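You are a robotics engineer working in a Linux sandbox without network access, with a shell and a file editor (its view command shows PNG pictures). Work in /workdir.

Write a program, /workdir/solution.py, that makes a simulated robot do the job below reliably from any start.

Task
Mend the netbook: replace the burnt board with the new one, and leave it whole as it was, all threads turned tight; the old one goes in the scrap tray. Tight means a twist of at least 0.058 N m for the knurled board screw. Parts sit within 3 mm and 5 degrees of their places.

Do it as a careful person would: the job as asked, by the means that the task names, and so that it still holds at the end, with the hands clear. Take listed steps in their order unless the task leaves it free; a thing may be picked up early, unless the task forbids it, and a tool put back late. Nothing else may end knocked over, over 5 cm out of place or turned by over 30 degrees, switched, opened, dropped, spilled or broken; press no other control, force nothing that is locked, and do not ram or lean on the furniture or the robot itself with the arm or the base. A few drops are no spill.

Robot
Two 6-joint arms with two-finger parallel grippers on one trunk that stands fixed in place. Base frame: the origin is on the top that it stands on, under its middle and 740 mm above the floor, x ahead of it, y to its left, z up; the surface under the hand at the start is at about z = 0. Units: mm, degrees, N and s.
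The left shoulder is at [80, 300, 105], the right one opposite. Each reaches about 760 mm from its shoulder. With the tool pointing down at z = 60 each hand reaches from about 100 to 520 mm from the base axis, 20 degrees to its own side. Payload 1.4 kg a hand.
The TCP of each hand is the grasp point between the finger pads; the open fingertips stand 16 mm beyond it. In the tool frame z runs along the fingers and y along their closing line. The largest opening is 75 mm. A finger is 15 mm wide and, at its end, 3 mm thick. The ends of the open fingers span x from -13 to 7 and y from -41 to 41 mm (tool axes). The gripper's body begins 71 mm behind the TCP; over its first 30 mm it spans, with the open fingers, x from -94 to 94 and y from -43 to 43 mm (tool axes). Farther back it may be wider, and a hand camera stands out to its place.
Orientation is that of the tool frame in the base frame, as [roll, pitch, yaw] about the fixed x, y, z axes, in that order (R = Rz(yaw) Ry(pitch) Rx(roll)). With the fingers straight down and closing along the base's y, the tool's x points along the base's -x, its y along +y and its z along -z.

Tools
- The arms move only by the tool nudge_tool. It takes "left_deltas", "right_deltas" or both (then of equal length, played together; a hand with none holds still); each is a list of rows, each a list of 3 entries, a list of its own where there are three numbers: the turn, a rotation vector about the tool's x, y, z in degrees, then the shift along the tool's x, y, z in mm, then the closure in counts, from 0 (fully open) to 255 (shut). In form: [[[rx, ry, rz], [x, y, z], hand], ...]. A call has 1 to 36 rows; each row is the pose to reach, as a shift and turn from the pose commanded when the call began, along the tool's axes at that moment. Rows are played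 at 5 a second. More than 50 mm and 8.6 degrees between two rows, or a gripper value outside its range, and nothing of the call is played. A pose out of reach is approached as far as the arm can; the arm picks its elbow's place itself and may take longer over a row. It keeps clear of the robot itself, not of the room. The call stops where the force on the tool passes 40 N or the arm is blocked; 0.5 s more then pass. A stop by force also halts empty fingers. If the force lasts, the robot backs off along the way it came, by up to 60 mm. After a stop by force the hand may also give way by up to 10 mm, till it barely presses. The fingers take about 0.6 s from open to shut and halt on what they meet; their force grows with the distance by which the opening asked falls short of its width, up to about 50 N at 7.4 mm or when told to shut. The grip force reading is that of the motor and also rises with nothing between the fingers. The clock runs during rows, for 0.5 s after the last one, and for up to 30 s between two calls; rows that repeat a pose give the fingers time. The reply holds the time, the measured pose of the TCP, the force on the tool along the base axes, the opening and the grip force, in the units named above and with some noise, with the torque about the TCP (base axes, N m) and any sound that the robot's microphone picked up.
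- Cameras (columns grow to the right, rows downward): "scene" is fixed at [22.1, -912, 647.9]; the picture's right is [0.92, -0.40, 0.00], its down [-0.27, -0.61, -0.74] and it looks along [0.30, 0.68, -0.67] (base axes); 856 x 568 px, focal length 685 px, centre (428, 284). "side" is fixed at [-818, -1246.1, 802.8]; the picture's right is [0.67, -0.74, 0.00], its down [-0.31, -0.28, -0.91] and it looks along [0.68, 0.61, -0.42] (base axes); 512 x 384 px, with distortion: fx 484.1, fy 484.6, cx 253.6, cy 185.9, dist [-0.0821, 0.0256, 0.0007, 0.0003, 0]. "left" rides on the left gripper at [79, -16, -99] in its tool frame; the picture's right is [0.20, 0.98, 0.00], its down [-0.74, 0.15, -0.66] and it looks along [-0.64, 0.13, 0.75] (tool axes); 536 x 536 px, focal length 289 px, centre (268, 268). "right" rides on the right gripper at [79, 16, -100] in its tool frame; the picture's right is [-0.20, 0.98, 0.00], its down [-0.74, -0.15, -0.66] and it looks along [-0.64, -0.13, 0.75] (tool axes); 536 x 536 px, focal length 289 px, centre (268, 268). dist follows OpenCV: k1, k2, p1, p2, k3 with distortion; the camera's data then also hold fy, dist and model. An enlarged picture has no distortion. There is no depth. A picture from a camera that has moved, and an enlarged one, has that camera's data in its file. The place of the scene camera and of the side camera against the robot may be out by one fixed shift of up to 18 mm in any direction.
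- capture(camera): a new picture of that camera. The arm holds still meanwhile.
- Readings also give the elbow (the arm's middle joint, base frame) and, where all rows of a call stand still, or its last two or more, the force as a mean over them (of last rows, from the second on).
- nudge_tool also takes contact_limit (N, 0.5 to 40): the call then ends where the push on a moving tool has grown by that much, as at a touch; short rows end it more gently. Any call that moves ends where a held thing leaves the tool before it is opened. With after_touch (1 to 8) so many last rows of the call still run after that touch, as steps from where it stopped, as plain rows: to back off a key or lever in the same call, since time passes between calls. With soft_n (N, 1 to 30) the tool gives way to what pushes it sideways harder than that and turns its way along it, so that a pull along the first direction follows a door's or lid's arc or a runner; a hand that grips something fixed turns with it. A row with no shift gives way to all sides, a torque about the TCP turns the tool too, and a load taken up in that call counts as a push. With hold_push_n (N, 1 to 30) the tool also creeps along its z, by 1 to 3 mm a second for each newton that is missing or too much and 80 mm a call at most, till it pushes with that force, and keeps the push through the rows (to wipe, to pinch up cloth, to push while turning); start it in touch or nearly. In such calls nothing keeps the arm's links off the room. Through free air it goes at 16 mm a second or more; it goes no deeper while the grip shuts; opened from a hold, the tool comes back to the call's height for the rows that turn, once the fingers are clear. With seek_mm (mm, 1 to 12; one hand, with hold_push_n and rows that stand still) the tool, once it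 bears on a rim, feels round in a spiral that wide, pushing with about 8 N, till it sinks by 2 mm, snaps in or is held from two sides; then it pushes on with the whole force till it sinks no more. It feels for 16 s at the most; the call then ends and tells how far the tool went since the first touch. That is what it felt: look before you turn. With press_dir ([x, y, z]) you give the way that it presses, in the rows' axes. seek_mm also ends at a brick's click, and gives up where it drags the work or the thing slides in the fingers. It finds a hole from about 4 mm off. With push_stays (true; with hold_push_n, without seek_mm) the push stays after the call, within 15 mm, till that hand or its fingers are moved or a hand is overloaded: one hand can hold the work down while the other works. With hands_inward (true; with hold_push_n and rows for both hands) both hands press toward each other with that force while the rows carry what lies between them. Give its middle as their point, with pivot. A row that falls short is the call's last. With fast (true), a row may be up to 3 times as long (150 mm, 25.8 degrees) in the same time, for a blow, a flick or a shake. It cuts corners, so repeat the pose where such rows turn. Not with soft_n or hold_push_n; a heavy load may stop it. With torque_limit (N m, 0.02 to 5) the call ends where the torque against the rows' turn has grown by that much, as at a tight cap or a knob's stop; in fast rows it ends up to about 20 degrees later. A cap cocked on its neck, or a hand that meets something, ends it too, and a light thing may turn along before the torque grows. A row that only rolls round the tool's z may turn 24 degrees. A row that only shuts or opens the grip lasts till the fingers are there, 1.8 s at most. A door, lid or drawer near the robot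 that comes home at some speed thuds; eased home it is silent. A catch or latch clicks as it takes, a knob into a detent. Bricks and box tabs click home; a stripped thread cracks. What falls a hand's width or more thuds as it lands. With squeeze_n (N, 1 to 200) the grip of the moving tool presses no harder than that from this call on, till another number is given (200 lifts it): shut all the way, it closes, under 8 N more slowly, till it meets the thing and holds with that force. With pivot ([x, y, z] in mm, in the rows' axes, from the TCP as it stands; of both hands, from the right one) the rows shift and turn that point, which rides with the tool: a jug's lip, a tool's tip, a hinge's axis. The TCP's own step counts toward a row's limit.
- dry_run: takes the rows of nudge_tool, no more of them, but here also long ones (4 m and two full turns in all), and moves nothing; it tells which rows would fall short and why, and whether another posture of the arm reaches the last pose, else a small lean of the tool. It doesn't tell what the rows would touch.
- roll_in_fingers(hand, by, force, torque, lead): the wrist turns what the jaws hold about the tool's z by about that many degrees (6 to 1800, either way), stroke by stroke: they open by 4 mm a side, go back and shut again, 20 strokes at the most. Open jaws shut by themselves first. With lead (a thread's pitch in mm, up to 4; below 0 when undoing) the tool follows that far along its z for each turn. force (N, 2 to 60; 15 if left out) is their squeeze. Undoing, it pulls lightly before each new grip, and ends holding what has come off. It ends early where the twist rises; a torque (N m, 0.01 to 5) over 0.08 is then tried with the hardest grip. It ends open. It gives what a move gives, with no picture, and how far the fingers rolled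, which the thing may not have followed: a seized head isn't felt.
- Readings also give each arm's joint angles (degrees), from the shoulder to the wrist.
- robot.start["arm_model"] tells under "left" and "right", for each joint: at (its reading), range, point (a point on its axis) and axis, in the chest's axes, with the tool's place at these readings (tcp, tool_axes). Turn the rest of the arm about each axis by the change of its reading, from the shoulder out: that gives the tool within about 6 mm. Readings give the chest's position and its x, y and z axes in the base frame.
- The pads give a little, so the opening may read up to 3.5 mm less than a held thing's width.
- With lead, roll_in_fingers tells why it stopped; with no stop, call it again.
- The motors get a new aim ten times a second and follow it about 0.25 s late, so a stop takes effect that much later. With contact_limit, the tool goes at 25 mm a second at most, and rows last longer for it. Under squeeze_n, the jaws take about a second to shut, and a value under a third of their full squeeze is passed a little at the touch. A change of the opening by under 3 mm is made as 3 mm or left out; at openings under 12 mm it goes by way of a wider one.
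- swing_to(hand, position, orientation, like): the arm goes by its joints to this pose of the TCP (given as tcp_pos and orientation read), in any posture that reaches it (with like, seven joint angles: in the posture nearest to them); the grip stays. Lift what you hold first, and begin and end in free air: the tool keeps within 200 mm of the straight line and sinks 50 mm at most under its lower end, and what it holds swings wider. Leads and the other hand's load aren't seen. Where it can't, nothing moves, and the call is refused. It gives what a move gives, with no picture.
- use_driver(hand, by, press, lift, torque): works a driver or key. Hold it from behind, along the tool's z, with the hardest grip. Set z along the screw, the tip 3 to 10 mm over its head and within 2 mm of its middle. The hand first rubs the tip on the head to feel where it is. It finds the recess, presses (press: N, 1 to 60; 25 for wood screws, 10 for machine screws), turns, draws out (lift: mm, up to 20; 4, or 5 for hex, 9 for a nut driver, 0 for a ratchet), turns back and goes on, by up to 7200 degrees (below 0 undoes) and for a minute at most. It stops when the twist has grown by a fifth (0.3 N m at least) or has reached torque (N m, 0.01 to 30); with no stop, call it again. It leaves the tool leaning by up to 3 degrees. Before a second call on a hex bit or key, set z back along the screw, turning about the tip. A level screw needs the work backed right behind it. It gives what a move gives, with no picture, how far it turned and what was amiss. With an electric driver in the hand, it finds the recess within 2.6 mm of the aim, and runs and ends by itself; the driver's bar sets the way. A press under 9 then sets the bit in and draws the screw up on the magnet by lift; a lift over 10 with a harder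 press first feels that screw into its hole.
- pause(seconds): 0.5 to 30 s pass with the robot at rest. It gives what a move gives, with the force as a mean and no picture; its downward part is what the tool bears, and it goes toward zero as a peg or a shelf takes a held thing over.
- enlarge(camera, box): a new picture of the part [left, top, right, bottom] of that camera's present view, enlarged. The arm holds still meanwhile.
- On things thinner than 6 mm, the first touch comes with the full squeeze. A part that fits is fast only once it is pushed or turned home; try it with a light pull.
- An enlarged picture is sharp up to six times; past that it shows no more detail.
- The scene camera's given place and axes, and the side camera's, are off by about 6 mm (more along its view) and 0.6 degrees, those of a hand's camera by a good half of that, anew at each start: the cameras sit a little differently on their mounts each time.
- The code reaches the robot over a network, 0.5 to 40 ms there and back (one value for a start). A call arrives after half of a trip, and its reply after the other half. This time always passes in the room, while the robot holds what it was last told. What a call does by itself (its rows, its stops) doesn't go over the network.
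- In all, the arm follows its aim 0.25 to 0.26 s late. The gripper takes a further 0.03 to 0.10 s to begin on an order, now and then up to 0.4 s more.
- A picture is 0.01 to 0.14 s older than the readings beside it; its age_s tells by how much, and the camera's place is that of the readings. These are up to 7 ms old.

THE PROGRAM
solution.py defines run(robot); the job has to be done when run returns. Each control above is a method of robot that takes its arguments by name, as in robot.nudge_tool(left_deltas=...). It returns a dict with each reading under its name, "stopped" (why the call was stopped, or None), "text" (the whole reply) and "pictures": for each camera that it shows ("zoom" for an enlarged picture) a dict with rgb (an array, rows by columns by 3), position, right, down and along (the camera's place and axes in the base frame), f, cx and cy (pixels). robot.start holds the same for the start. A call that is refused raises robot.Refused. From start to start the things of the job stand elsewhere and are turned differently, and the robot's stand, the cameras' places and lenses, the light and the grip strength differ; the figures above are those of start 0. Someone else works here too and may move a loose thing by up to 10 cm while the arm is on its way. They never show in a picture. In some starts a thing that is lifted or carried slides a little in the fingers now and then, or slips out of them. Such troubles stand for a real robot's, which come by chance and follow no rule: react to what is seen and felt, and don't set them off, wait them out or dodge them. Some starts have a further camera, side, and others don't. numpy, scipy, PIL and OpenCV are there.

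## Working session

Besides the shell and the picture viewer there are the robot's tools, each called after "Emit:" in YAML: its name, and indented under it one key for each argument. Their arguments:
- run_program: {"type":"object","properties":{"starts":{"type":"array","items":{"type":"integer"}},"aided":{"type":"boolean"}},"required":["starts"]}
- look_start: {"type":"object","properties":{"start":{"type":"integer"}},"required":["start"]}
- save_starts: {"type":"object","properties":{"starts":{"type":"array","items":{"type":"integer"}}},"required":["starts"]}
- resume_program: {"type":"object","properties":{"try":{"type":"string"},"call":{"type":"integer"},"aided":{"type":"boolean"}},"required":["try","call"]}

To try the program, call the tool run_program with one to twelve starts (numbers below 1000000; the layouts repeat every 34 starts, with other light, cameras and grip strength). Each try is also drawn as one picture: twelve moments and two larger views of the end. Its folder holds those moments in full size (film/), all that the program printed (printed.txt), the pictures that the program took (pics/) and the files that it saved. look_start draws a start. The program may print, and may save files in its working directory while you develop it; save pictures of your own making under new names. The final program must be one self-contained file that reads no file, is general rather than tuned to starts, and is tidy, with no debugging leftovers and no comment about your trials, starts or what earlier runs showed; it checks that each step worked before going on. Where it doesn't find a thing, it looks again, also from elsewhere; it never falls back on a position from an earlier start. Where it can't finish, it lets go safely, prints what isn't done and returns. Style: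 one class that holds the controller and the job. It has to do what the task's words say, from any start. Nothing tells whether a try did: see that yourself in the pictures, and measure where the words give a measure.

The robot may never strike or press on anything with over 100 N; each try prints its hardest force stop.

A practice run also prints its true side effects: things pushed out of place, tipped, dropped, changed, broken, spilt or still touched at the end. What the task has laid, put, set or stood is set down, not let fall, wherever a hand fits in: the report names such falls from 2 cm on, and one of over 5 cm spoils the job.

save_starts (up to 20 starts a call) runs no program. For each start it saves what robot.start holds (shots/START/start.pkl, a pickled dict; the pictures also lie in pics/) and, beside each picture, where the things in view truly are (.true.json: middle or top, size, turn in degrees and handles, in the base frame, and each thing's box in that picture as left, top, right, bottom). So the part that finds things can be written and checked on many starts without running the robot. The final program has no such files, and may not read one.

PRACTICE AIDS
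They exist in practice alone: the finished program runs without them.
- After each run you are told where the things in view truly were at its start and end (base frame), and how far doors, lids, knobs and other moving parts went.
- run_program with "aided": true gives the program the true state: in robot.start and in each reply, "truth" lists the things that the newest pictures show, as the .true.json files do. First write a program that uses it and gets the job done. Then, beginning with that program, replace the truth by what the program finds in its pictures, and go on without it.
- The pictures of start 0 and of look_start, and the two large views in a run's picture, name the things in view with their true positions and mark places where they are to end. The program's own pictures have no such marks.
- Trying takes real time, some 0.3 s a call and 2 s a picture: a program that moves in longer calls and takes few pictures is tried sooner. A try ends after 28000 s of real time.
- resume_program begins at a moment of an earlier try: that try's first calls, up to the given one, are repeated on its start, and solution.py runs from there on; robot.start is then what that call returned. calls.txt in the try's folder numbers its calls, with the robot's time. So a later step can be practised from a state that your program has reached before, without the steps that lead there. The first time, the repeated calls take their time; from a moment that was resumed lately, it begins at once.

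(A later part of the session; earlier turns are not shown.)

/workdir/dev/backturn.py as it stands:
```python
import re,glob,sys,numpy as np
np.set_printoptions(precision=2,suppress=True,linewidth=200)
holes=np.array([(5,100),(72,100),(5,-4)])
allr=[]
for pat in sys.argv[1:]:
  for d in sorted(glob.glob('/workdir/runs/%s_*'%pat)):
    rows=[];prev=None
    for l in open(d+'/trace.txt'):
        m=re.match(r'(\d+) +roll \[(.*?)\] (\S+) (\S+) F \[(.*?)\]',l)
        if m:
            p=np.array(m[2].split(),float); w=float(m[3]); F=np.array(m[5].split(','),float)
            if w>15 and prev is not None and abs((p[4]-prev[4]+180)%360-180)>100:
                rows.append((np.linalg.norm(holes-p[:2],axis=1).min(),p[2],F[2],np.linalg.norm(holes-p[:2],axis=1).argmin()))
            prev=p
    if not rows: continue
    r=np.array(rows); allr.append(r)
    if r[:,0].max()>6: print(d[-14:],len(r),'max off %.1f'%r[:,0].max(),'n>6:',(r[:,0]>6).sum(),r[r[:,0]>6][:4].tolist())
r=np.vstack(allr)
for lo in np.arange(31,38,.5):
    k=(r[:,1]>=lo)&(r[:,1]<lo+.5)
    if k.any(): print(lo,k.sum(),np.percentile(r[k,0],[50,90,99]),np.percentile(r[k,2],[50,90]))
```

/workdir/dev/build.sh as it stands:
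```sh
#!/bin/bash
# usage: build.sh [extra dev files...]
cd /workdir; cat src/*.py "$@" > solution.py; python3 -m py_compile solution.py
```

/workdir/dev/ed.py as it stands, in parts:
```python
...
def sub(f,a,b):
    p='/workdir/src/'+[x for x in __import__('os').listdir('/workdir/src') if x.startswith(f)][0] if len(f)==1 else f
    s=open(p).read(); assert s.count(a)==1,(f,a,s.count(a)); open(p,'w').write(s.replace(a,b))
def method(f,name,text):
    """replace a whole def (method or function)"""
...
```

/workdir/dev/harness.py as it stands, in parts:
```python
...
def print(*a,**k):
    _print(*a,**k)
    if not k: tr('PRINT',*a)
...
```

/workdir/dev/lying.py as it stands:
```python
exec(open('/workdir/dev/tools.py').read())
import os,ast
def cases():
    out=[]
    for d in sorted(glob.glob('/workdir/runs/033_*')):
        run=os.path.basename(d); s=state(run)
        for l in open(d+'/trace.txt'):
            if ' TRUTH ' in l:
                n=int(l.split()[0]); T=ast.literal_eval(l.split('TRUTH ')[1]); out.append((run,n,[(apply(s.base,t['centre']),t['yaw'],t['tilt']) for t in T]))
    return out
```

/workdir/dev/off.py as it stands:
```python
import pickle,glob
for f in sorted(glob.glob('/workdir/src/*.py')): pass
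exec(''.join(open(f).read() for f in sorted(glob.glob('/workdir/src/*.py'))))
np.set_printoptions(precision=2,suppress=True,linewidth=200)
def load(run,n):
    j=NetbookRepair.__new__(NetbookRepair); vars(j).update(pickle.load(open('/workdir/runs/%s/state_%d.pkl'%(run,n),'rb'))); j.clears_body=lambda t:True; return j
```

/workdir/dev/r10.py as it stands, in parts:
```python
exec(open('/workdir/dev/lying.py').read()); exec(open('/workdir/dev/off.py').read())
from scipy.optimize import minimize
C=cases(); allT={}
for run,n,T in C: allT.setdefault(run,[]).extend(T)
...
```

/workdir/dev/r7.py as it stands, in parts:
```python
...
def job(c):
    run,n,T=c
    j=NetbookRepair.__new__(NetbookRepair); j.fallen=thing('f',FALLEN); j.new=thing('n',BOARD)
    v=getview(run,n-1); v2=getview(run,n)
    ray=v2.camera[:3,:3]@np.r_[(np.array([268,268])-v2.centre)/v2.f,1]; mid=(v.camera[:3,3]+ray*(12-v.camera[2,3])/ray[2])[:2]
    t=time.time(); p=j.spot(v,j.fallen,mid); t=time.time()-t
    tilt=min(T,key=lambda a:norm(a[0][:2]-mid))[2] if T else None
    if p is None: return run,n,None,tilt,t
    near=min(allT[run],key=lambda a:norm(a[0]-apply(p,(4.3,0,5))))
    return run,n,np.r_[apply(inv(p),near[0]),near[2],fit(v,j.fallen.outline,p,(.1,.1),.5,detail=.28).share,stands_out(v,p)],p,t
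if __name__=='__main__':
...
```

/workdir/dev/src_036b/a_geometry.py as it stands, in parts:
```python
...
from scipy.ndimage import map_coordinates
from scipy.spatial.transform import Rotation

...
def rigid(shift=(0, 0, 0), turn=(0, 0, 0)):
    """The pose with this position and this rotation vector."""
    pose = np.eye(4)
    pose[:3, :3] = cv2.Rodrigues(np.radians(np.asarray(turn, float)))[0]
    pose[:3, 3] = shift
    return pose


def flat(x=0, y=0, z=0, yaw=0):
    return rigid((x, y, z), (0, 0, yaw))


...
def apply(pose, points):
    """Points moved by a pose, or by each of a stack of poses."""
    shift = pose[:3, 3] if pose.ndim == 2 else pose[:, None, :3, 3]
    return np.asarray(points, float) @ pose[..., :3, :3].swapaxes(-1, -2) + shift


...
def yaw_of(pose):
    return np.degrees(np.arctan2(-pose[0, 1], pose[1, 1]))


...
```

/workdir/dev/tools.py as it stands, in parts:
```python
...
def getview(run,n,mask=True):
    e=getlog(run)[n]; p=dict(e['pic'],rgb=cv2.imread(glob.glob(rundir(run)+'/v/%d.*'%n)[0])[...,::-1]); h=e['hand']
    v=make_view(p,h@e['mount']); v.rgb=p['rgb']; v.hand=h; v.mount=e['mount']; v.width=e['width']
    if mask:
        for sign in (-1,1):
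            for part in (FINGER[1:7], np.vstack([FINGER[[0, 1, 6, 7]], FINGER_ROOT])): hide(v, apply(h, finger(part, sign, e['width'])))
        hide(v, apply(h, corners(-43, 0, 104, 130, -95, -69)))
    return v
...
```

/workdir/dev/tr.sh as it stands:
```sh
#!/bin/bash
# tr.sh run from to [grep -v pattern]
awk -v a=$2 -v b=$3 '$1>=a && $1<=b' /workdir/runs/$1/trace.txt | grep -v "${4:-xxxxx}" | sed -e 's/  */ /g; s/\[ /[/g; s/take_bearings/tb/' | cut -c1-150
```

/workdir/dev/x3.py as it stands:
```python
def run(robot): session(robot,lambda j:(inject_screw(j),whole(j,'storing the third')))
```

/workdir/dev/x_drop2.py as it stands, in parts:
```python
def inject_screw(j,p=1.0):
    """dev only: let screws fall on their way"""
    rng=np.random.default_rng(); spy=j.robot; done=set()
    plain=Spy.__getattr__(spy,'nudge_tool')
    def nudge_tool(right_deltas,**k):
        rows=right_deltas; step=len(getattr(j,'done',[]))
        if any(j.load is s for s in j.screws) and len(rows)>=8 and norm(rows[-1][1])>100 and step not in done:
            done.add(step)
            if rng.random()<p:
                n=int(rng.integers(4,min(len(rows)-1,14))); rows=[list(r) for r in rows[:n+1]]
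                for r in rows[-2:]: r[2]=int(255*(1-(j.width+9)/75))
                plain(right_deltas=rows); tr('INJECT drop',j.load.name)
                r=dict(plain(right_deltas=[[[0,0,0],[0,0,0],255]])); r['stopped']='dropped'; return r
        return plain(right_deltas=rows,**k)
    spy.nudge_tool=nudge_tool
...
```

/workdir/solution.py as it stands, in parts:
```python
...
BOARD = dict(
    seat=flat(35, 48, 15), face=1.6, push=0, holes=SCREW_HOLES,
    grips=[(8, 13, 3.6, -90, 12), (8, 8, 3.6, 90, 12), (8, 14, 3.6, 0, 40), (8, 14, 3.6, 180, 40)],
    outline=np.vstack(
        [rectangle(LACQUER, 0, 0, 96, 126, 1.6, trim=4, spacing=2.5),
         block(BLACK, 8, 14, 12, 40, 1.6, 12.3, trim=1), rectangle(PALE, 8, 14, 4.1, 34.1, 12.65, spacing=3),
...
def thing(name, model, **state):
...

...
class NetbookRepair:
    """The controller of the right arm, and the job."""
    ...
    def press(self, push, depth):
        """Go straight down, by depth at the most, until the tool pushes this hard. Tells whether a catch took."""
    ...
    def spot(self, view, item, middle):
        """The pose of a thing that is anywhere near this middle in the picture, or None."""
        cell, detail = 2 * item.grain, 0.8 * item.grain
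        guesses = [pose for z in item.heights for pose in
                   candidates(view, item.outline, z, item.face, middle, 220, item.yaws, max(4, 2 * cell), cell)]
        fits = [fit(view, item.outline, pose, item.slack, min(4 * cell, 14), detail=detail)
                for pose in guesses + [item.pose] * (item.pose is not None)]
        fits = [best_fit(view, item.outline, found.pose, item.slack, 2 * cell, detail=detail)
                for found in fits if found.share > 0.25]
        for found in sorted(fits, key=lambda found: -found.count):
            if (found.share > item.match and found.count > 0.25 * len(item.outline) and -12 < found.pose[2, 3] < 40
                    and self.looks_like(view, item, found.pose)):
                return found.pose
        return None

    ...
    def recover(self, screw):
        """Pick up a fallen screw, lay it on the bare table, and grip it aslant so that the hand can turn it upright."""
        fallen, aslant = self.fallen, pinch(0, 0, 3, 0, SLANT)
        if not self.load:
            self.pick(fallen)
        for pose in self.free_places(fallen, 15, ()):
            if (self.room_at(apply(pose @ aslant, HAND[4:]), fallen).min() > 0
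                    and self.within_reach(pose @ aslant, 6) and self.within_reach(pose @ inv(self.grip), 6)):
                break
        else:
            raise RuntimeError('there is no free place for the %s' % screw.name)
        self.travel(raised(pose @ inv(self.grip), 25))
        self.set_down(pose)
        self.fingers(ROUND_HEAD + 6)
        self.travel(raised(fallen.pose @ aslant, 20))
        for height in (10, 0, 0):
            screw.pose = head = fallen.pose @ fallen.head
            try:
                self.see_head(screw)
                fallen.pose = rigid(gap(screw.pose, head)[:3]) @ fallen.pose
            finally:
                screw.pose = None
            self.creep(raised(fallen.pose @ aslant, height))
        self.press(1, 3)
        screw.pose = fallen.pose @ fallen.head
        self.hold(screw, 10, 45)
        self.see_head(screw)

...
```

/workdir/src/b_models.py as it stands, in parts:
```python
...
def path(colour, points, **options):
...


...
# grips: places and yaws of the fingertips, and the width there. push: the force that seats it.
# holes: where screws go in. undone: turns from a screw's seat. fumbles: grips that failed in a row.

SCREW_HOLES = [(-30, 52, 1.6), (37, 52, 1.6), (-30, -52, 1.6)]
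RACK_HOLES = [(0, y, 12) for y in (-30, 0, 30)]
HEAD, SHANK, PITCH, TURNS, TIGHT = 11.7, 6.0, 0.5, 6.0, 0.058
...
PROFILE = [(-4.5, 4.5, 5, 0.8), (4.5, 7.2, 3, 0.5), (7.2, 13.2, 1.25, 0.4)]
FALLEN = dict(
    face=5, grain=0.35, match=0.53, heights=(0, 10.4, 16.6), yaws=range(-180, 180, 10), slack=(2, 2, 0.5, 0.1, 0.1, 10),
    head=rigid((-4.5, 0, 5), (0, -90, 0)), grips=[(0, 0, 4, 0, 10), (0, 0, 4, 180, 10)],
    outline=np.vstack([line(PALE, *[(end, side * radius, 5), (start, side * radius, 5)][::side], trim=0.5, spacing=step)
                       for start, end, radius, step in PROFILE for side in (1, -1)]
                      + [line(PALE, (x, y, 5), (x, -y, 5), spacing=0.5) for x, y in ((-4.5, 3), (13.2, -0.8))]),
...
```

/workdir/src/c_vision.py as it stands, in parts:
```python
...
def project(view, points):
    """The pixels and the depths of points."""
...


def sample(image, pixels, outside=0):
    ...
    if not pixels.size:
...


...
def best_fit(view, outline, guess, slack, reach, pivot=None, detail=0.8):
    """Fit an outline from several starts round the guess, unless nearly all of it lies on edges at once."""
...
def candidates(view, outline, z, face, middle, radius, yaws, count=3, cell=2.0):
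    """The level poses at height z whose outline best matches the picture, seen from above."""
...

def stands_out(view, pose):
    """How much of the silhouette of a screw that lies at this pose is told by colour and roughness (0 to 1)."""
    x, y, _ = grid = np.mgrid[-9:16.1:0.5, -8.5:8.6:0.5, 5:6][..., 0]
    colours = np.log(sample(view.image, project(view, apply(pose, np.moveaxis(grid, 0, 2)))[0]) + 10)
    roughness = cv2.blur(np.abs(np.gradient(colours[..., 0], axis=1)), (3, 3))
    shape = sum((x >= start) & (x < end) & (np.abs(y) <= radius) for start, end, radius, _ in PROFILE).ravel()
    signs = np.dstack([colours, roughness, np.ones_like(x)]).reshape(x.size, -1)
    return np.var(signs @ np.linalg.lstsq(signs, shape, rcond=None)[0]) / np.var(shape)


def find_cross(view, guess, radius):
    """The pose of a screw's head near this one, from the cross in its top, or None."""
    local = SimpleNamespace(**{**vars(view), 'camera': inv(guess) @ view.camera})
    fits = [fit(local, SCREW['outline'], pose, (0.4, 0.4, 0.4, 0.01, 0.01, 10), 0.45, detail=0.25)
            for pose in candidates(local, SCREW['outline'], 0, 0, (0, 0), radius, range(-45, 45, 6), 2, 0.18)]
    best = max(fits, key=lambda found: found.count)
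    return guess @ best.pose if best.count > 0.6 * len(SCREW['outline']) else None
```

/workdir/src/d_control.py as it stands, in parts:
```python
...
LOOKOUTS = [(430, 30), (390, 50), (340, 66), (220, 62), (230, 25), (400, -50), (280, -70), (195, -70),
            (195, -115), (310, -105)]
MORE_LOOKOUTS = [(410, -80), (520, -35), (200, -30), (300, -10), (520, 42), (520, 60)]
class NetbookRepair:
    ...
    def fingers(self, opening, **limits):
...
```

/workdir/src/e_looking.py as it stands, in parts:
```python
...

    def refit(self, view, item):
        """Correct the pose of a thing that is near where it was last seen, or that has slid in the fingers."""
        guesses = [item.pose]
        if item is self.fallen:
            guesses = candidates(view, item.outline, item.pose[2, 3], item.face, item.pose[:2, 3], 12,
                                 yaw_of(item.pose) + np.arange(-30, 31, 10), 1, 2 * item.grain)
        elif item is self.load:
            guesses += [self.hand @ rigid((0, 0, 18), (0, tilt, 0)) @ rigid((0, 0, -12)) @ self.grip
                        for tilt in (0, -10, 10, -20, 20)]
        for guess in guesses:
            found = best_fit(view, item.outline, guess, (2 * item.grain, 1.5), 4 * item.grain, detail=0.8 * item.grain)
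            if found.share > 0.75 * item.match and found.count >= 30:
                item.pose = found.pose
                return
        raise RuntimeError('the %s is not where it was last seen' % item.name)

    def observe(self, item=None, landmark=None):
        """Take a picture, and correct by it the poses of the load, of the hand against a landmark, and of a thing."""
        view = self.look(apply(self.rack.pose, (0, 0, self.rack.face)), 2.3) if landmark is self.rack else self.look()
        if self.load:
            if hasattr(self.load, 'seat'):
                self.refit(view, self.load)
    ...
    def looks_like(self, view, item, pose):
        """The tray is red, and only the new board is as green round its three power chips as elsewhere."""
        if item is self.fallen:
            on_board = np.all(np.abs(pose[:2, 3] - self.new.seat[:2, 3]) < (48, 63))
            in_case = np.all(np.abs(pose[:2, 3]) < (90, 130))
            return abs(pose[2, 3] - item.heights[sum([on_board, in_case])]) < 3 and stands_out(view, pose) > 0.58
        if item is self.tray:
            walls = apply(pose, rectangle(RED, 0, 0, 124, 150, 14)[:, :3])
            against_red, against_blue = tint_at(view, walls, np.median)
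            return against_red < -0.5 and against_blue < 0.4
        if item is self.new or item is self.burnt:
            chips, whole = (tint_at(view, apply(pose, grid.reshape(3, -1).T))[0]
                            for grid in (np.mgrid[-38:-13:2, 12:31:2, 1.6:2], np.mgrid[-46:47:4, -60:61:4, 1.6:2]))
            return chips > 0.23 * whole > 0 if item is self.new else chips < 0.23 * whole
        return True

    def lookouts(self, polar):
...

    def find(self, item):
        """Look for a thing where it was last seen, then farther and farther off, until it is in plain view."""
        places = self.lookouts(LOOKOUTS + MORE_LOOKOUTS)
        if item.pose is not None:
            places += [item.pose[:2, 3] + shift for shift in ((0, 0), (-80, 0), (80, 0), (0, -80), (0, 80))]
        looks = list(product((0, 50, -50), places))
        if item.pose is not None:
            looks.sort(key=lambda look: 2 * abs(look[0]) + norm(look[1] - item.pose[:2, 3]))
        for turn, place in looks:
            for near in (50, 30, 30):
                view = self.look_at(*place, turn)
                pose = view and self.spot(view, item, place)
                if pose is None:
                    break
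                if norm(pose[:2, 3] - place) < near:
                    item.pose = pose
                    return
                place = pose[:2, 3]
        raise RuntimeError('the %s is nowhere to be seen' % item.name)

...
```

```bash
cd /workdir && cat > /tmp/e.py <<'E'
exec(open('/workdir/dev/ed.py').read())
s=open('/workdir/src/c_vision.py').read()
a=s.index('def stands_out'); b=s.index('def find_cross')
s=s[:a]+'''def fit_silhouette(view, guess):
    """The pose of a lying screw, whose edges glint, and the share of its area that colour and roughness explain."""
    x, y, _ = grid = np.mgrid[-9:16.1:0.5, -8.5:8.6:0.5, 5:6][..., 0]
    shape = sum((x >= start) & (x < end) & (np.abs(y) <= radius) for start, end, radius, _ in PROFILE).ravel()

    def pose(step):
        return guess @ flat(*step[:2], 0, 5 * step[2])

    def unexplained(step):
        colours = np.log(sample(view.image, project(view, apply(pose(step), np.moveaxis(grid, 0, 2)))[0]) + 10)
        roughness = cv2.blur(np.abs(np.gradient(colours[..., 0], axis=1)), (3, 3))
        signs = np.dstack([colours, roughness, np.ones_like(x)]).reshape(x.size, -1)
        return np.var(shape - signs @ np.linalg.lstsq(signs, shape, rcond=None)[0]) / np.var(shape)

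    best = minimize(unexplained, np.zeros(3), method='Nelder-Mead',
                    options=dict(initial_simplex=np.eye(4, 3), xatol=0.05, fatol=1e-3))
    return pose(best.x), 1 - best.fun


'''+s[b:]
open('/workdir/src/c_vision.py','w').write(s)
sub('a','from scipy.spatial','from scipy.optimize import minimize\nfrom scipy.spatial')
method('e','refit','''    def refit(self, view, item):
        """Correct the pose of a thing that is near where it was last seen, or that has slid in the fingers."""
        guesses = [item.pose]
        if item is self.load:
            guesses += [self.hand @ rigid((0, 0, 18), (0, tilt, 0)) @ rigid((0, 0, -12)) @ self.grip
                        for tilt in (0, -10, 10, -20, 20)]
        elif item is self.fallen:
            guesses = candidates(view, item.outline, item.pose[2, 3], item.face, item.pose[:2, 3], 12,
                                 yaw_of(item.pose) + np.arange(-30, 31, 10), 2, 2 * item.grain)
        for guess in guesses:
            if item is self.fallen:
                pose, share = fit_silhouette(view, guess)
            else:
                found = best_fit(view, item.outline, guess, (2 * item.grain, 1.5), 4 * item.grain,
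                                 detail=0.8 * item.grain)
                pose, share = found.pose, found.share * (found.count >= 30)
            if share > 0.75 * item.match:
                item.pose = pose
                return
        raise RuntimeError('the %s is not where it was last seen' % item.name)
''')
sub('e','''            return abs(pose[2, 3] - item.heights[sum([on_board, in_case])]) < 3 and stands_out(view, pose) > 0.58
''','''            ground = item.heights[sum([on_board, in_case])]
            return abs(pose[2, 3] - ground) < 3 and fit_silhouette(view, pose)[1] > 0.71
''')
sub('e','''        """The tray is red, and only the new board is as green round its three power chips as elsewhere."""''',
'''        """A screw lies on something, the tray is red, and only the new board is green round its three power chips."""''')
sub('e','''        places = self.lookouts(LOOKOUTS + MORE_LOOKOUTS)
''','''        places = [] if item is self.fallen else self.lookouts(LOOKOUTS + MORE_LOOKOUTS)
''')
sub('b','''# holes: where screws go in. undone: turns from a screw's seat. fumbles: grips that failed in a row.
''','''# holes: where screws go in. undone: turns from a screw's seat. fumbles: grips that failed in a row.
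# heights, yaws, slack: the poses at which it is sought, and how far a fit may stray from them.
# A fallen screw lies along x. PROFILE: start, end, radius and point spacing of each of its sections.
''')
E
python3 /tmp/e.py; cat dev/ed.py; awk 'length>120' src/*.py; sed -i 's/stands_out(v,p)/fit_silhouette(v,p)[1]/' dev/r7.py; time python3 dev/r7.py
```

```text
import re
def sub(f,a,b):
    p='/workdir/src/'+[x for x in __import__('os').listdir('/workdir/src') if x.startswith(f)][0] if len(f)==1 else f
    s=open(p).read(); assert s.count(a)==1,(f,a,s.count(a)); open(p,'w').write(s.replace(a,b))
def method(f,name,text):
    """replace a whole def (method or function)"""
    p='/workdir/src/'+[x for x in __import__('os').listdir('/workdir/src') if x.startswith(f)][0]
    L=open(p).read().split('\n'); i=[k for k,l in enumerate(L) if re.match(r'(    )?def %s\('%name,l)]; assert len(i)==1,name
    i=i[0]; ind=len(L[i])-len(L[i].lstrip()); k=i+1
    while k<len(L) and (not L[k].strip() or len(L[k])-len(L[k].lstrip())>ind): k+=1
    while not L[k-1].strip(): k-=1
    L[i:k]=text.strip('\n').split('\n') if text else []; open(p,'w').write('\n'.join(L))
none [('2', 338, 56), ('2', 343, 56), ('4', 323, 90), ('6', 340, 0), ('6', 344, 0), ('6', 352, 180), ('6', 360, 180), ('8', 379, 180), ('8', 384, 180), ('8', 397, 90)]
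60 [[ -4.82 -13.12   3.3   90.     0.62   0.72]
 [  2.47  -0.43   6.79  90.     0.73   0.83]
 [ 11.1   16.85   8.12  90.     0.85   0.87]] 1.3414063652356465
('033_start4', 335, array([ 4.77, 19.54,  3.17, 90.  ,  0.82,  0.85])) [ -8.27 202.83   0.07]
('033_start4', 347, array([15.49, 16.62,  3.2 , 90.  ,  0.77,  0.82])) [ -8.41 251.23   0.04]
real	0m50.436s
user	1m34.990s
sys	0m3.494s
```

```bash
cd /workdir && echo "def run(robot): session(robot,lambda j:(inject_screw(j,.4),whole(j)))" > dev/x3.py && dev/build.sh dev/harness.py dev/x_drop2.py dev/x3.py
```

```text
(no output)
```

Emit:
run_program:
  starts: [25,27,3,8,14,31]
  aided: true

```text
start 25: the program ran to its end; ended at 861 s after 728 calls; force stops 0; side effects: none; picture: runs/038_start25/film.png
truly, at the start (base frame, mm): new board middle [418.0, 4.0, 16.0], turned -10.0 degrees; knurled board screw middle [403.0, -167.0, 19.0], turned -90.0 degrees; knurled board screw middle [336.0, -167.0, 19.0], turned -90.0 degrees; knurled board screw middle [336.0, -272.0, 19.0], turned -90.0 degrees; netbook cooler middle [382.0, -303.0, 20.0], turned -90.0 degrees; netbook battery middle [289.0, -257.0, 18.0], turned -90.0 degrees; burnt board middle [366.0, -219.0, 21.0], turned -90.0 degrees; scrap top [374.0, -514.0, 4.0], turned -97.0 degrees; red power plug middle [292.0, 223.0, 6.0], turned 180.0 degrees; yellow network plug middle [327.0, 167.0, 7.0], turned 180.0 degrees; netbook leaflet middle [603.0, -275.0, 133.0], turned -89.0 degrees; wiring chart middle [603.0, 375.0, 133.0], turned -90.0 degrees; black power plug middle [222.0, 218.0, 6.0], turned 180.0 degrees; green data plug middle [257.0, 163.0, 5.0], turned 180.0 degrees; scrap tray middle [374.0, -514.0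, 13.0], turned -97.0 degrees; blue data plug middle [187.0, 173.0, 5.0], turned 180.0 degrees
truly, at the end (base frame, mm): new board middle [366.0, -219.0, 21.0], turned -90.0 degrees; knurled board screw middle [292.0, -5.0, 15.0], turned -86.0 degrees; knurled board screw middle [320.0, -86.0, 9.0], turned 148.0 degrees; knurled board screw middle [291.0, 24.0, 15.0], turned -70.0 degrees; netbook cooler middle [-1.0, -600.0, 8.0], turned -178.0 degrees; netbook battery middle [188.0, -597.0, 8.0], turned -168.0 degrees; burnt board middle [374.0, -515.0, 10.0], turned 83.0 degrees; scrap top [374.0, -514.0, 4.0], turned -97.0 degrees; red power plug middle [292.0, 223.0, 6.0], turned 180.0 degrees; yellow network plug middle [327.0, 167.0, 7.0], turned 180.0 degrees; wiring chart middle [603.0, 375.0, 133.0], turned -90.0 degrees; black power plug middle [222.0, 218.0, 6.0], turned 180.0 degrees; green data plug middle [257.0, 163.0, 5.0], turned 180.0 degrees; foam pad middle [388.0, 24.0, 5.0], turned -80.0 degrees; blue data plug middle [187.0, 173.0, 5.0], turned 180.0 degrees; netbook leaflet middle [603.0, -275.0, 133.0], turned -89.0 degrees
Trouble in taking the cooler off: the cooler slipped out of the fingers.
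Trouble in scrapping the burnt board: the burnt board slipped out of the fingers.
Trouble in setting the first screw: the first screw slipped out of the fingers.
Trouble in setting the first screw: the first screw does not stand in its hole.
Trouble in setting the first screw: the fallen screw is nowhere to be seen.
Trouble in setting the first screw: the fallen screw is nowhere to be seen.
Trouble in setting the first screw: the fallen screw is nowhere to be seen.
Trouble in setting the first screw: the fallen screw is nowhere to be seen.
GAVE UP at setting the first screw
real time 1044 cpu 118

start 27: the program ran to its end; ended at 1297 s after 1258 calls; force stops 0; side effects: none; picture: runs/038_start27/film.png
truly, at the start (base frame, mm): new board middle [488.0, -28.0, 15.0], turned 15.0 degrees; knurled board screw middle [403.0, -217.0, 19.0], turned -90.0 degrees; knurled board screw middle [336.0, -217.0, 19.0], turned -90.0 degrees; knurled board screw middle [336.0, -322.0, 19.0], turned -90.0 degrees; netbook cooler middle [382.0, -353.0, 20.0], turned -90.0 degrees; netbook battery middle [289.0, -307.0, 18.0], turned -90.0 degrees; burnt board middle [366.0, -269.0, 21.0], turned -90.0 degrees; scrap top [408.0, -558.0, 4.0], turned -86.0 degrees; wiring chart middle [603.0, 325.0, 133.0], turned -90.0 degrees; red power plug middle [292.0, 173.0, 6.0], turned 180.0 degrees; netbook leaflet middle [606.0, -364.0, 133.0], turned -89.0 degrees; yellow network plug middle [327.0, 117.0, 7.0], turned 180.0 degrees; black power plug middle [222.0, 168.0, 6.0], turned 180.0 degrees; green data plug middle [257.0, 113.0, 5.0], turned 180.0 degrees; foam pad middle [407.0, -60.0, 5.0], turned -108.0 degrees; scrap tray middle [408.0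, -558.0, 13.0], turned -86.0 degrees
truly, at the end (base frame, mm): new board middle [365.0, -269.0, 21.0], turned -90.0 degrees; knurled board screw middle [403.0, -217.0, 19.0], turned 178.0 degrees; knurled board screw middle [336.0, -218.0, 19.0], turned -178.0 degrees; knurled board screw middle [336.0, -321.0, 19.0], turned -177.0 degrees; netbook cooler middle [382.0, -353.0, 20.0], turned -90.0 degrees; netbook battery middle [288.0, -307.0, 18.0], turned -90.0 degrees; burnt board middle [410.0, -557.0, 10.0], turned -85.0 degrees; scrap top [408.0, -558.0, 4.0], turned -86.0 degrees; wiring chart middle [603.0, 325.0, 133.0], turned -90.0 degrees; red power plug middle [292.0, 173.0, 6.0], turned 180.0 degrees; yellow network plug middle [327.0, 117.0, 7.0], turned 180.0 degrees; black power plug middle [222.0, 168.0, 6.0], turned 180.0 degrees; green data plug middle [257.0, 113.0, 5.0], turned 180.0 degrees; blue data plug middle [187.0, 123.0, 5.0], turned 180.0 degrees; scrap tray middle [408.0, -558.0, 13.0], turned -86.0 degrees; foam pad middle [407.0, -60.0, 5.0], turned -108.0 degrees
Trouble in setting the first screw: the first screw slipped out of the fingers.
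Trouble in setting the first screw: the first screw does not stand in its hole.
mended; twists [0.127, 0.097, 0.106]
real time 1591 cpu 58

start 3: the program ran to its end; ended at 1287 s after 1211 calls; force stops 0; side effects: none; picture: runs/038_start3/film.png
truly, at the start (base frame, mm): new board middle [297.0, -138.0, 18.0], turned -20.0 degrees; knurled board screw middle [403.0, -267.0, 19.0], turned -90.0 degrees; knurled board screw middle [336.0, -267.0, 19.0], turned -90.0 degrees; knurled board screw middle [336.0, -372.0, 19.0], turned -90.0 degrees; netbook cooler middle [382.0, -403.0, 20.0], turned -90.0 degrees; netbook battery middle [289.0, -357.0, 18.0], turned -90.0 degrees; burnt board middle [366.0, -319.0, 21.0], turned -90.0 degrees; scrap top [374.0, -620.0, 4.0], turned -90.0 degrees; wiring chart middle [603.0, 275.0, 133.0], turned -90.0 degrees; netbook leaflet middle [593.0, -393.0, 133.0], turned -92.0 degrees; foam pad middle [387.0, -105.0, 5.0], turned -90.0 degrees; red power plug middle [292.0, 123.0, 6.0], turned 180.0 degrees; yellow network plug middle [327.0, 67.0, 7.0], turned 180.0 degrees; black power plug middle [222.0, 118.0, 6.0], turned 180.0 degrees; green data plug middle [257.0, 63.0, 5.0], turned 180.0 degrees; scrap tray middle [374.0, -620.0, 13.0], turned -90.0 degrees
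truly, at the end (base frame, mm): new board middle [366.0, -319.0, 21.0], turned -90.0 degrees; knurled board screw middle [403.0, -267.0, 19.0], turned 112.0 degrees; knurled board screw middle [336.0, -267.0, 19.0], turned -162.0 degrees; knurled board screw middle [350.0, -282.0, 21.0], turned -2.0 degrees; netbook cooler middle [30.0, -649.0, 8.0], turned 100.0 degrees; netbook battery middle [124.0, -628.0, 8.0], turned -81.0 degrees; burnt board middle [375.0, -622.0, 10.0], turned -90.0 degrees; scrap top [374.0, -620.0, 4.0], turned -90.0 degrees; wiring chart middle [603.0, 275.0, 133.0], turned -90.0 degrees; foam pad middle [387.0, -105.0, 5.0], turned -90.0 degrees; red power plug middle [292.0, 123.0, 6.0], turned 180.0 degrees; yellow network plug middle [327.0, 67.0, 7.0], turned 180.0 degrees; black power plug middle [222.0, 118.0, 6.0], turned 180.0 degrees; green data plug middle [257.0, 63.0, 5.0], turned 180.0 degrees; netbook leaflet middle [593.0, -393.0, 133.0], turned -92.0 degrees; scrap tray middle [374.0, -620.0, 13.0], turned -90.0 degrees
Trouble in storing the second screw: the second screw slipped out of the fingers.
Trouble in storing the second screw: the second screw does not stand in its hole.
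Trouble in setting the second screw: the second screw slipped out of the fingers.
Trouble in setting the second screw: the second screw does not stand in its hole.
Trouble in setting the second screw: the fallen screw is nowhere to be seen.
Trouble in setting the third screw: the third screw slipped out of the fingers.
Trouble in setting the third screw: the third screw does not stand in its hole.
Trouble in setting the third screw: the hand has come down on something.
Trouble in setting the third screw: the hand has come down on something.
Trouble in setting the third screw: the fingers did not close properly on the fallen screw.
Trouble in setting the third screw: the hand does not come to rest at its aim.
GAVE UP at setting the third screw
real time 1484 cpu 99

start 8: the program ran to its end; ended at 632 s after 473 calls; force stops 0; side effects: none; picture: runs/038_start8/film.png
truly, at the start (base frame, mm): new board middle [204.0, -110.0, 18.0], turned 131.0 degrees; knurled board screw middle [236.0, -267.0, 19.0], turned -90.0 degrees; knurled board screw middle [236.0, -372.0, 19.0], turned -90.0 degrees; netbook cooler middle [282.0, -403.0, 20.0], turned -90.0 degrees; netbook battery middle [189.0, -357.0, 18.0], turned -90.0 degrees; burnt board middle [266.0, -319.0, 21.0], turned -90.0 degrees; scrap top [237.0, -627.0, 4.0], turned -96.0 degrees; wiring chart middle [503.0, 275.0, 133.0], turned -90.0 degrees; scrap tray middle [237.0, -627.0, 13.0], turned -96.0 degrees; red power plug middle [192.0, 123.0, 6.0], turned 180.0 degrees; yellow network plug middle [227.0, 67.0, 7.0], turned 180.0 degrees; netbook leaflet middle [494.0, -429.0, 133.0], turned -88.0 degrees; black power plug middle [122.0, 118.0, 6.0], turned 180.0 degrees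; green data plug middle [157.0, 63.0, 5.0], turned 180.0 degrees; blue data plug middle [87.0, 73.0, 5.0], turned 180.0 degrees; foam pad middle [306.0, -101.0, 5.0], turned -85.0 degrees
truly, at the end (base frame, mm): new board middle [98.0, -595.0, 6.0], turned -98.0 degrees; knurled board screw middle [-81.0, -616.0, 5.0], turned 34.0 degrees; knurled board screw middle [236.0, -372.0, 19.0], turned -90.0 degrees; netbook cooler middle [-106.0, -490.0, 8.0], turned -150.0 degrees; netbook battery middle [-5.0, -594.0, 8.0], turned -75.0 degrees; burnt board middle [266.0, -320.0, 21.0], turned -90.0 degrees; scrap top [237.0, -627.0, 4.0], turned -96.0 degrees; wiring chart middle [503.0, 275.0, 133.0], turned -90.0 degrees; red power plug middle [192.0, 123.0, 6.0], turned 180.0 degrees; scrap tray middle [237.0, -627.0, 13.0], turned -96.0 degrees; yellow network plug middle [227.0, 67.0, 7.0], turned 180.0 degrees; black power plug middle [122.0, 118.0, 6.0], turned 180.0 degrees; green data plug middle [157.0, 63.0, 5.0], turned 180.0 degrees; blue data plug middle [87.0, 73.0, 5.0], turned 180.0 degrees; foam pad middle [306.0, -101.0, 5.0], turned -85.0 degrees
Trouble in storing the second screw: the second screw slipped out of the fingers.
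Trouble in storing the second screw: the second screw does not stand in its hole.
Trouble in storing the second screw: the second screw slipped out of the fingers.
Trouble in storing the second screw: the fallen screw is nowhere to be seen.
Trouble in storing the second screw: the fallen screw is nowhere to be seen.
Trouble in storing the second screw: the fallen screw is nowhere to be seen.
GAVE UP at storing the second screw
real time 720 cpu 94

start 14: the program ran to its end; ended at 815 s after 697 calls; force stops 0; side effects: none; picture: runs/038_start14/film.png
truly, at the start (base frame, mm): new board middle [410.0, 9.0, 16.0], turned 3.0 degrees; knurled board screw middle [403.0, -167.0, 19.0], turned -90.0 degrees; knurled board screw middle [336.0, -167.0, 19.0], turned -90.0 degrees; knurled board screw middle [336.0, -272.0, 19.0], turned -90.0 degrees; netbook cooler middle [382.0, -303.0, 20.0], turned -90.0 degrees; netbook battery middle [289.0, -257.0, 18.0], turned -90.0 degrees; burnt board middle [366.0, -219.0, 21.0], turned -90.0 degrees; scrap top [383.0, -533.0, 4.0], turned -76.0 degrees; red power plug middle [292.0, 223.0, 6.0], turned 180.0 degrees; yellow network plug middle [327.0, 167.0, 7.0], turned 180.0 degrees; netbook leaflet middle [601.0, -290.0, 133.0], turned -90.0 degrees; wiring chart middle [603.0, 375.0, 133.0], turned -90.0 degrees; green data plug middle [257.0, 163.0, 5.0], turned 180.0 degrees; scrap tray middle [383.0, -533.0, 13.0], turned -76.0 degrees; foam pad middle [420.0, -39.0, 5.0], turned -90.0 degrees
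truly, at the end (base frame, mm): new board middle [366.0, -219.0, 21.0], turned -90.0 degrees; knurled board screw middle [293.0, -6.0, 15.0], turned -86.0 degrees; knurled board screw middle [333.0, -130.0, 9.0], turned 145.0 degrees; knurled board screw middle [292.0, 24.0, 15.0], turned -68.0 degrees; netbook cooler middle [-7.0, -591.0, 8.0], turned 161.0 degrees; netbook battery middle [213.0, -595.0, 8.0], turned -168.0 degrees; burnt board middle [382.0, -532.0, 10.0], turned -77.0 degrees; scrap top [383.0, -533.0, 4.0], turned -76.0 degrees; red power plug middle [292.0, 223.0, 6.0], turned 180.0 degrees; yellow network plug middle [327.0, 167.0, 7.0], turned 180.0 degrees; wiring chart middle [603.0, 375.0, 133.0], turned -90.0 degrees; green data plug middle [257.0, 163.0, 5.0], turned 180.0 degrees; foam pad middle [420.0, -39.0, 5.0], turned -90.0 degrees; netbook leaflet middle [601.0, -290.0, 133.0], turned -90.0 degrees; scrap tray middle [383.0, -533.0, 13.0], turned -76.0 degrees
Trouble in setting the first screw: the first screw slipped out of the fingers.
Trouble in setting the first screw: the first screw does not stand in its hole.
Trouble in setting the first screw: the fallen screw is nowhere to be seen.
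Trouble in setting the first screw: the fallen screw is nowhere to be seen.
Trouble in setting the first screw: the fallen screw is nowhere to be seen.
Trouble in setting the first screw: the fallen screw is nowhere to be seen.
GAVE UP at setting the first screw
real time 996 cpu 113

start 31: the program ran to its end; ended at 628 s after 452 calls; force stops 0; side effects: none; picture: runs/038_start31/film.png
truly, at the start (base frame, mm): new board middle [543.0, 37.0, 6.0], turned 146.0 degrees; knurled board screw middle [403.0, -167.0, 19.0], turned -90.0 degrees; knurled board screw middle [336.0, -167.0, 19.0], turned -90.0 degrees; knurled board screw middle [336.0, -272.0, 19.0], turned -90.0 degrees; netbook cooler middle [382.0, -303.0, 20.0], turned -90.0 degrees; netbook battery middle [289.0, -257.0, 18.0], turned -90.0 degrees; burnt board middle [366.0, -219.0, 21.0], turned -90.0 degrees; scrap top [368.0, -518.0, 4.0], turned -100.0 degrees; netbook leaflet middle [589.0, -268.0, 133.0], turned -91.0 degrees; wiring chart middle [603.0, 375.0, 133.0], turned -90.0 degrees; black power plug middle [222.0, 218.0, 6.0], turned 180.0 degrees; scrap tray middle [368.0, -518.0, 13.0], turned -100.0 degrees; blue data plug middle [187.0, 173.0, 5.0], turned 180.0 degrees; foam pad middle [387.0, -5.0, 5.0], turned -90.0 degrees
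truly, at the end (base frame, mm): new board middle [-12.0, -577.0, 6.0], turned 0.0 degrees; knurled board screw middle [291.0, -47.0, 21.0], turned -154.0 degrees; knurled board screw middle [291.0, -35.0, 15.0], turned -85.0 degrees; knurled board screw middle [336.0, -272.0, 19.0], turned -90.0 degrees; netbook cooler middle [220.0, -41.0, 8.0], turned -93.0 degrees; netbook battery middle [184.0, -599.0, 8.0], turned -172.0 degrees; burnt board middle [366.0, -220.0, 21.0], turned -90.0 degrees; scrap top [368.0, -518.0, 4.0], turned -100.0 degrees; red power plug middle [292.0, 223.0, 6.0], turned 180.0 degrees; yellow network plug middle [327.0, 167.0, 7.0], turned 180.0 degrees; wiring chart middle [603.0, 375.0, 133.0], turned -90.0 degrees; green data plug middle [257.0, 163.0, 5.0], turned 180.0 degrees; foam pad middle [387.0, -6.0, 5.0], turned -90.0 degrees; netbook leaflet middle [589.0, -268.0, 133.0], turned -91.0 degrees
Trouble in storing the second screw: the second screw slipped out of the fingers.
Trouble in storing the second screw: the second screw does not stand in its hole.
Trouble in storing the second screw: the fallen screw is nowhere to be seen.
Trouble in storing the second screw: the fallen screw is nowhere to be seen.
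Trouble in storing the second screw: the fallen screw is nowhere to be seen.
Trouble in storing the second screw: the fallen screw is nowhere to be seen.
GAVE UP at storing the second screw
real time 739 cpu 103
```

```bash
cd /workdir; python3 dev/backturn.py 038 | tail -12; grep -n "INJECT\|PRINT\|hold fallen\|hold second\|find fallen\|recover\|spot fallen screw True" runs/038_start8/trace.txt | cut -c1-200 | tail -22
```

```text
34.0 7 [1.14 1.69 1.75] [0.5  1.28]
34.5 14 [0.66 1.44 1.72] [0.2  0.97]
35.0 25 [1.1  1.66 2.2 ] [-0.3   0.92]
35.5 24 [0.95 1.68 2.08] [-0.05  0.7 ]
36.0 40 [1.07 1.83 2.21] [0.   0.71]
36.5 22 [1.13 2.06 2.36] [-0.15  0.79]
37.0 27 [1.02 1.71 2.14] [0.1 1.1]
37.5 20 [1.1  1.5  1.74] [0.1 1.3]
268:307 INJECT drop second screw
271:308 PRINT Trouble in storing the second screw: the second screw slipped out of the fingers.
286:328 PRINT Trouble in storing the second screw: the second screw does not stand in its hole.
288:332    spot fallen screw True 29/0.45>33/0.51 28/0.43>39/0.60 30/0.46 [  4.93 256.02   0.15   0.   178.63]
289:332    find fallen screw [  4.93 256.02   0.15   0.   178.63] calls 4
299:345    hold fallen screw 8.0 39.4
308:366    hold second screw 7.4 44.7
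310:367    recover grip [  3.48   0.73  10.57  49.18 -24.04] [([-80.0, -613.0, 5.0], 35.0, 91), ([192.0, -136.0, 15.0], -76.0, 0), ([236.0, -372.0, 19.0], -90.0, 0)]
316:370 PRINT Trouble in storing the second screw: the second screw slipped out of the fingers.
320:376    spot fallen screw True 24/0.37>26/0.40 22/0.34 20/0.48 [-314.76 -250.6    -0.02    0.    -55.94]
328:384    spot fallen screw True 20/0.31>32/0.49 20/0.31>32/0.49 17/0.26>22/0.34 [-318.   -250.63    0.03    0.    -55.34]
352:406    recover FAILED the fallen screw is nowhere to be seen ['23/0.35', '18/0.28', '23/0.35>32/0.49', '26/0.40', '35/0.54>38/0.58', '6/0.23']
353:406 PRINT Trouble in storing the second screw: the fallen screw is nowhere to be seen.
363:416    spot fallen screw True 22/0.34>32/0.49 18/0.28>32/0.49 20/0.31>31/0.48 [-317.12 -250.64    0.08    0.    -55.22]
387:438    recover FAILED the fallen screw is nowhere to be seen ['17/0.26>22/0.34', '21/0.32>29/0.45', '17/0.26>23/0.35', '19/0.29>23/0.35', '18/0.28', '21/0.32>32/0.49']
388:438 PRINT Trouble in storing the second screw: the fallen screw is nowhere to be seen.
398:448    spot fallen screw True 18/0.28>32/0.49 20/0.43>22/0.46 12/0.26 [-318.15 -250.41   -0.04    0.    -55.14]
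418:468    spot fallen screw True 21/0.32>23/0.35 25/0.39>30/0.51 5/0.28>7/0.26 [-167.8  -278.23    0.03    0.    173.92]
424:472    recover FAILED the fallen screw is nowhere to be seen ['35/0.54', '19/0.29>35/0.54', '21/0.32>32/0.49', '25/0.38', '19/0.29>31/0.48', '6/0.26>7/0.19']
425:472 PRINT Trouble in storing the second screw: the fallen screw is nowhere to be seen.
426:472 PRINT GAVE UP at storing the second screw
430:473 PRINT real time 720 cpu 94
```

```bash
cd /workdir && dev/tr.sh 038_start8 355 380 | head -40; cat > /tmp/a.py <<'E'
exec(open('/workdir/dev/lying.py').read()); exec(open('/workdir/dev/off.py').read())
ims=[]
for n in range(371,386):
    if not os.path.exists('/workdir/runs/038_start8/v/%d.jpg'%n): continue
    v=getview('038_start8',n); g=flat(-316,-250.6,0,-55)
    c=candidates(v,FALLEN['outline'],0,5,g[:2,3],15,-55+np.arange(-30,31,10),1,.7)[0]
    p,s=fit_silhouette(v,c); f=best_fit(v,FALLEN['outline'],p,FALLEN['slack'],1.4,detail=.28)
    print(n,p[:2,3],s,f.share)
    u=project(v,apply(p,(4,0,5)))[0]; im=cv2.getRectSubPix(v.image,(70,70),tuple(map(float,u))); ims.append(cv2.resize(im,None,fx=3,fy=3,interpolation=cv2.INTER_CUBIC))
cv2.imwrite('/tmp/a.png',np.hstack(ims)[...,::-1])
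E
python3 /tmp/a.py
```

```text
356 refit fallen screw [1.34 -0.97 0. -0.03 0.51 -2.16] at [-316.13 -239.23 5.03 0. -42.16]
358 travel [-322.69 -233.29 42.24 40. -42.16] miss [5.34 -1.55 1.9 ] lag [0.65 -0.43 0.26 -0.26 -0.34 0.63] F [-2.0, -1.3, 1.3]
359 see_head 56/1.00 56/1.00 [0.34 0.25 2.6 -12.22 11.06 0. ] at [-319.12 -235.96 12.63 90. -42.16] grip 
361 see_head 56/1.00 56/1.00 [0.22 0.19 0.33 -12.28 11.12 0. ] at [-318.91 -235.77 12.96 90. -42.16] grip 
363 see_head 56/1.00 56/1.00 [0.28 0.27 -0.36 -12.15 11. 0. ] at [-318.62 -235.5 12.6 90. -42.16] grip 
365 press (1, 3) calls 1 [0.89 0. -0.79] F [-1.5, -0.4, 4.7] over 0.2 False
366 hold second screw 7.4 44.7
367 see_head 52/0.93 52/0.93 [-1.52 -1.52 0.4 -25.66 23.23 -0. ] at [-320.14 -237.02 13. 90. -42.16] grip [3.48 0.73 10.57]
367 recover grip [3.48 0.73 10.57 49.18 -24.04] [([-80.0, -613.0, 5.0], 35.0, 91), ([192.0, -136.0, 15.0], -76.0, 0), ([236.0, -372.0, 19.0], -90.0, 0
368 ?? ["right hand would fall short: row 15, 16 (row 15: the arm would meet the robot's body; short by 12.0 mm and 0.0 degrees; no clear posture reac
370 !! None stopped in row 1 (right hand): the held thing left the tool; the commanded pose is now the measured one
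370 ?? ['stopped in row 1 (right hand): the held thing left the tool; the commanded pose is now the measured one']
370 travel FAILED the second screw slipped out of the fingers []
370 insert FAILED the second screw slipped out of the fingers []
370 PRINT Trouble in storing the second screw: the second screw slipped out of the fingers.
372 travel [-319.63 -247.53 110. 0. -115.78] miss [-0.95 1.16 0.05] lag [-0.08 0.43 -0.56 0.52 0.22 0.16] F [2.8, 4.8, -2.3]
374 spot fallen screw False 24/0.37 25/0.38 24/0.37 
375 travel [-401.27 -246.53 110. 0. -126.79] miss [0.5 -0.51 0.05] lag [0.17 0.28 -0.42 0.21 0.12 0.16] F [5.1, 8.2, -3.2]
376 spot fallen screw True 24/0.37>26/0.40 22/0.34 20/0.48 [-314.76 -250.6 -0.02 0. -55.94]
377 travel [-318.96 -259.68 110. 0. -114.83] miss [-0.16 1.95 2.79] lag [-0.11 -0.68 0.33 -0.07 -0. 0.01] F [-3.4, -8.0, 1.6]
378 spot fallen screw False 25/0.38>35/0.54 21/0.32 21/0.32>24/0.37 
379 travel [-237.42 -248.29 110. 0. -102.3 ] miss [-0.01 0.68 0.28] lag [0.02 -0.33 0.25 -0.2 0. -0.17] F [1.0, 3.5, -2.5]
380 spot fallen screw False 38/0.58 33/0.51 23/0.35>33/0.51 
374 [-318.38 -251.32] 0.8441122478182786 0.676923076923077
376 [-314.75 -251.4 ] 0.8846238087196834 0.6153846153846154
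378 [-317.86 -251.31] 0.8529829869518795 0.8153846153846154
380 [-321.21 -251.6 ] 0.8331830381513868 0.6923076923076923
382 [-315.88 -243.45] 0.6515481958427067 0.18461538461538463
384 [-318.13 -250.78] 0.8844417104666166 0.6153846153846154[ WARN:0@0.388] global loadsave.cpp:1063 imwrite_ Unsupported depth image for selected encoder is fallbacked to CV_8U.
```

View /tmp/a.png

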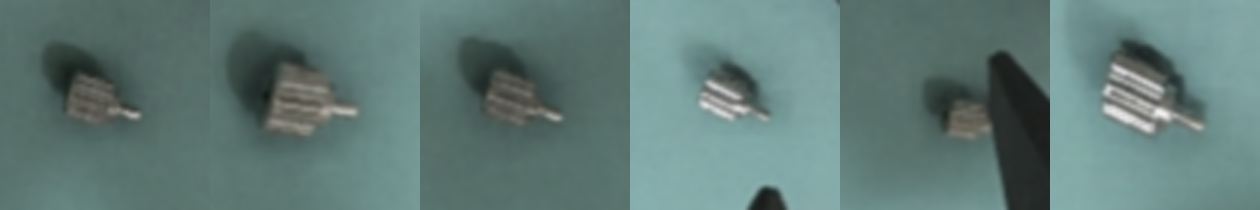

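```bash
cd /workdir && cat > /tmp/e.py <<'E'
exec(open('/workdir/dev/ed.py').read())
sub('e','''        cell, detail = 2 * item.grain, 0.8 * item.grain
''','''        cell, detail, radius = 2 * item.grain, 0.8 * item.grain, 220 * min(1, item.grain)
''')
sub('e','item.face, middle, 220, item.yaws','item.face, middle, radius, item.yaws')
sub('g','self.press(1, 3)','self.press(3, 5)')
E
python3 /tmp/e.py; cat > /tmp/a.py <<'E'
exec(open('/workdir/dev/lying.py').read()); exec(open('/workdir/dev/off.py').read())
j=NetbookRepair.__new__(NetbookRepair); j.fallen=thing('f',FALLEN); j.new=thing('n',BOARD)
for n in (374,378):
    p=j.spot(getview('038_start8',n),j.fallen,np.array([-316,-239.])); print(n,None if p is None else p[:3,3])
E
python3 /tmp/a.py; dev/build.sh; awk 'length>120' solution.py; wc -l solution.py; rm -rf dev/src_039; cp -r src dev/src_039
```

```text
374 [-318.65 -250.85    0.14]
378 [-317.86 -250.61    0.08]
1459 solution.py
```

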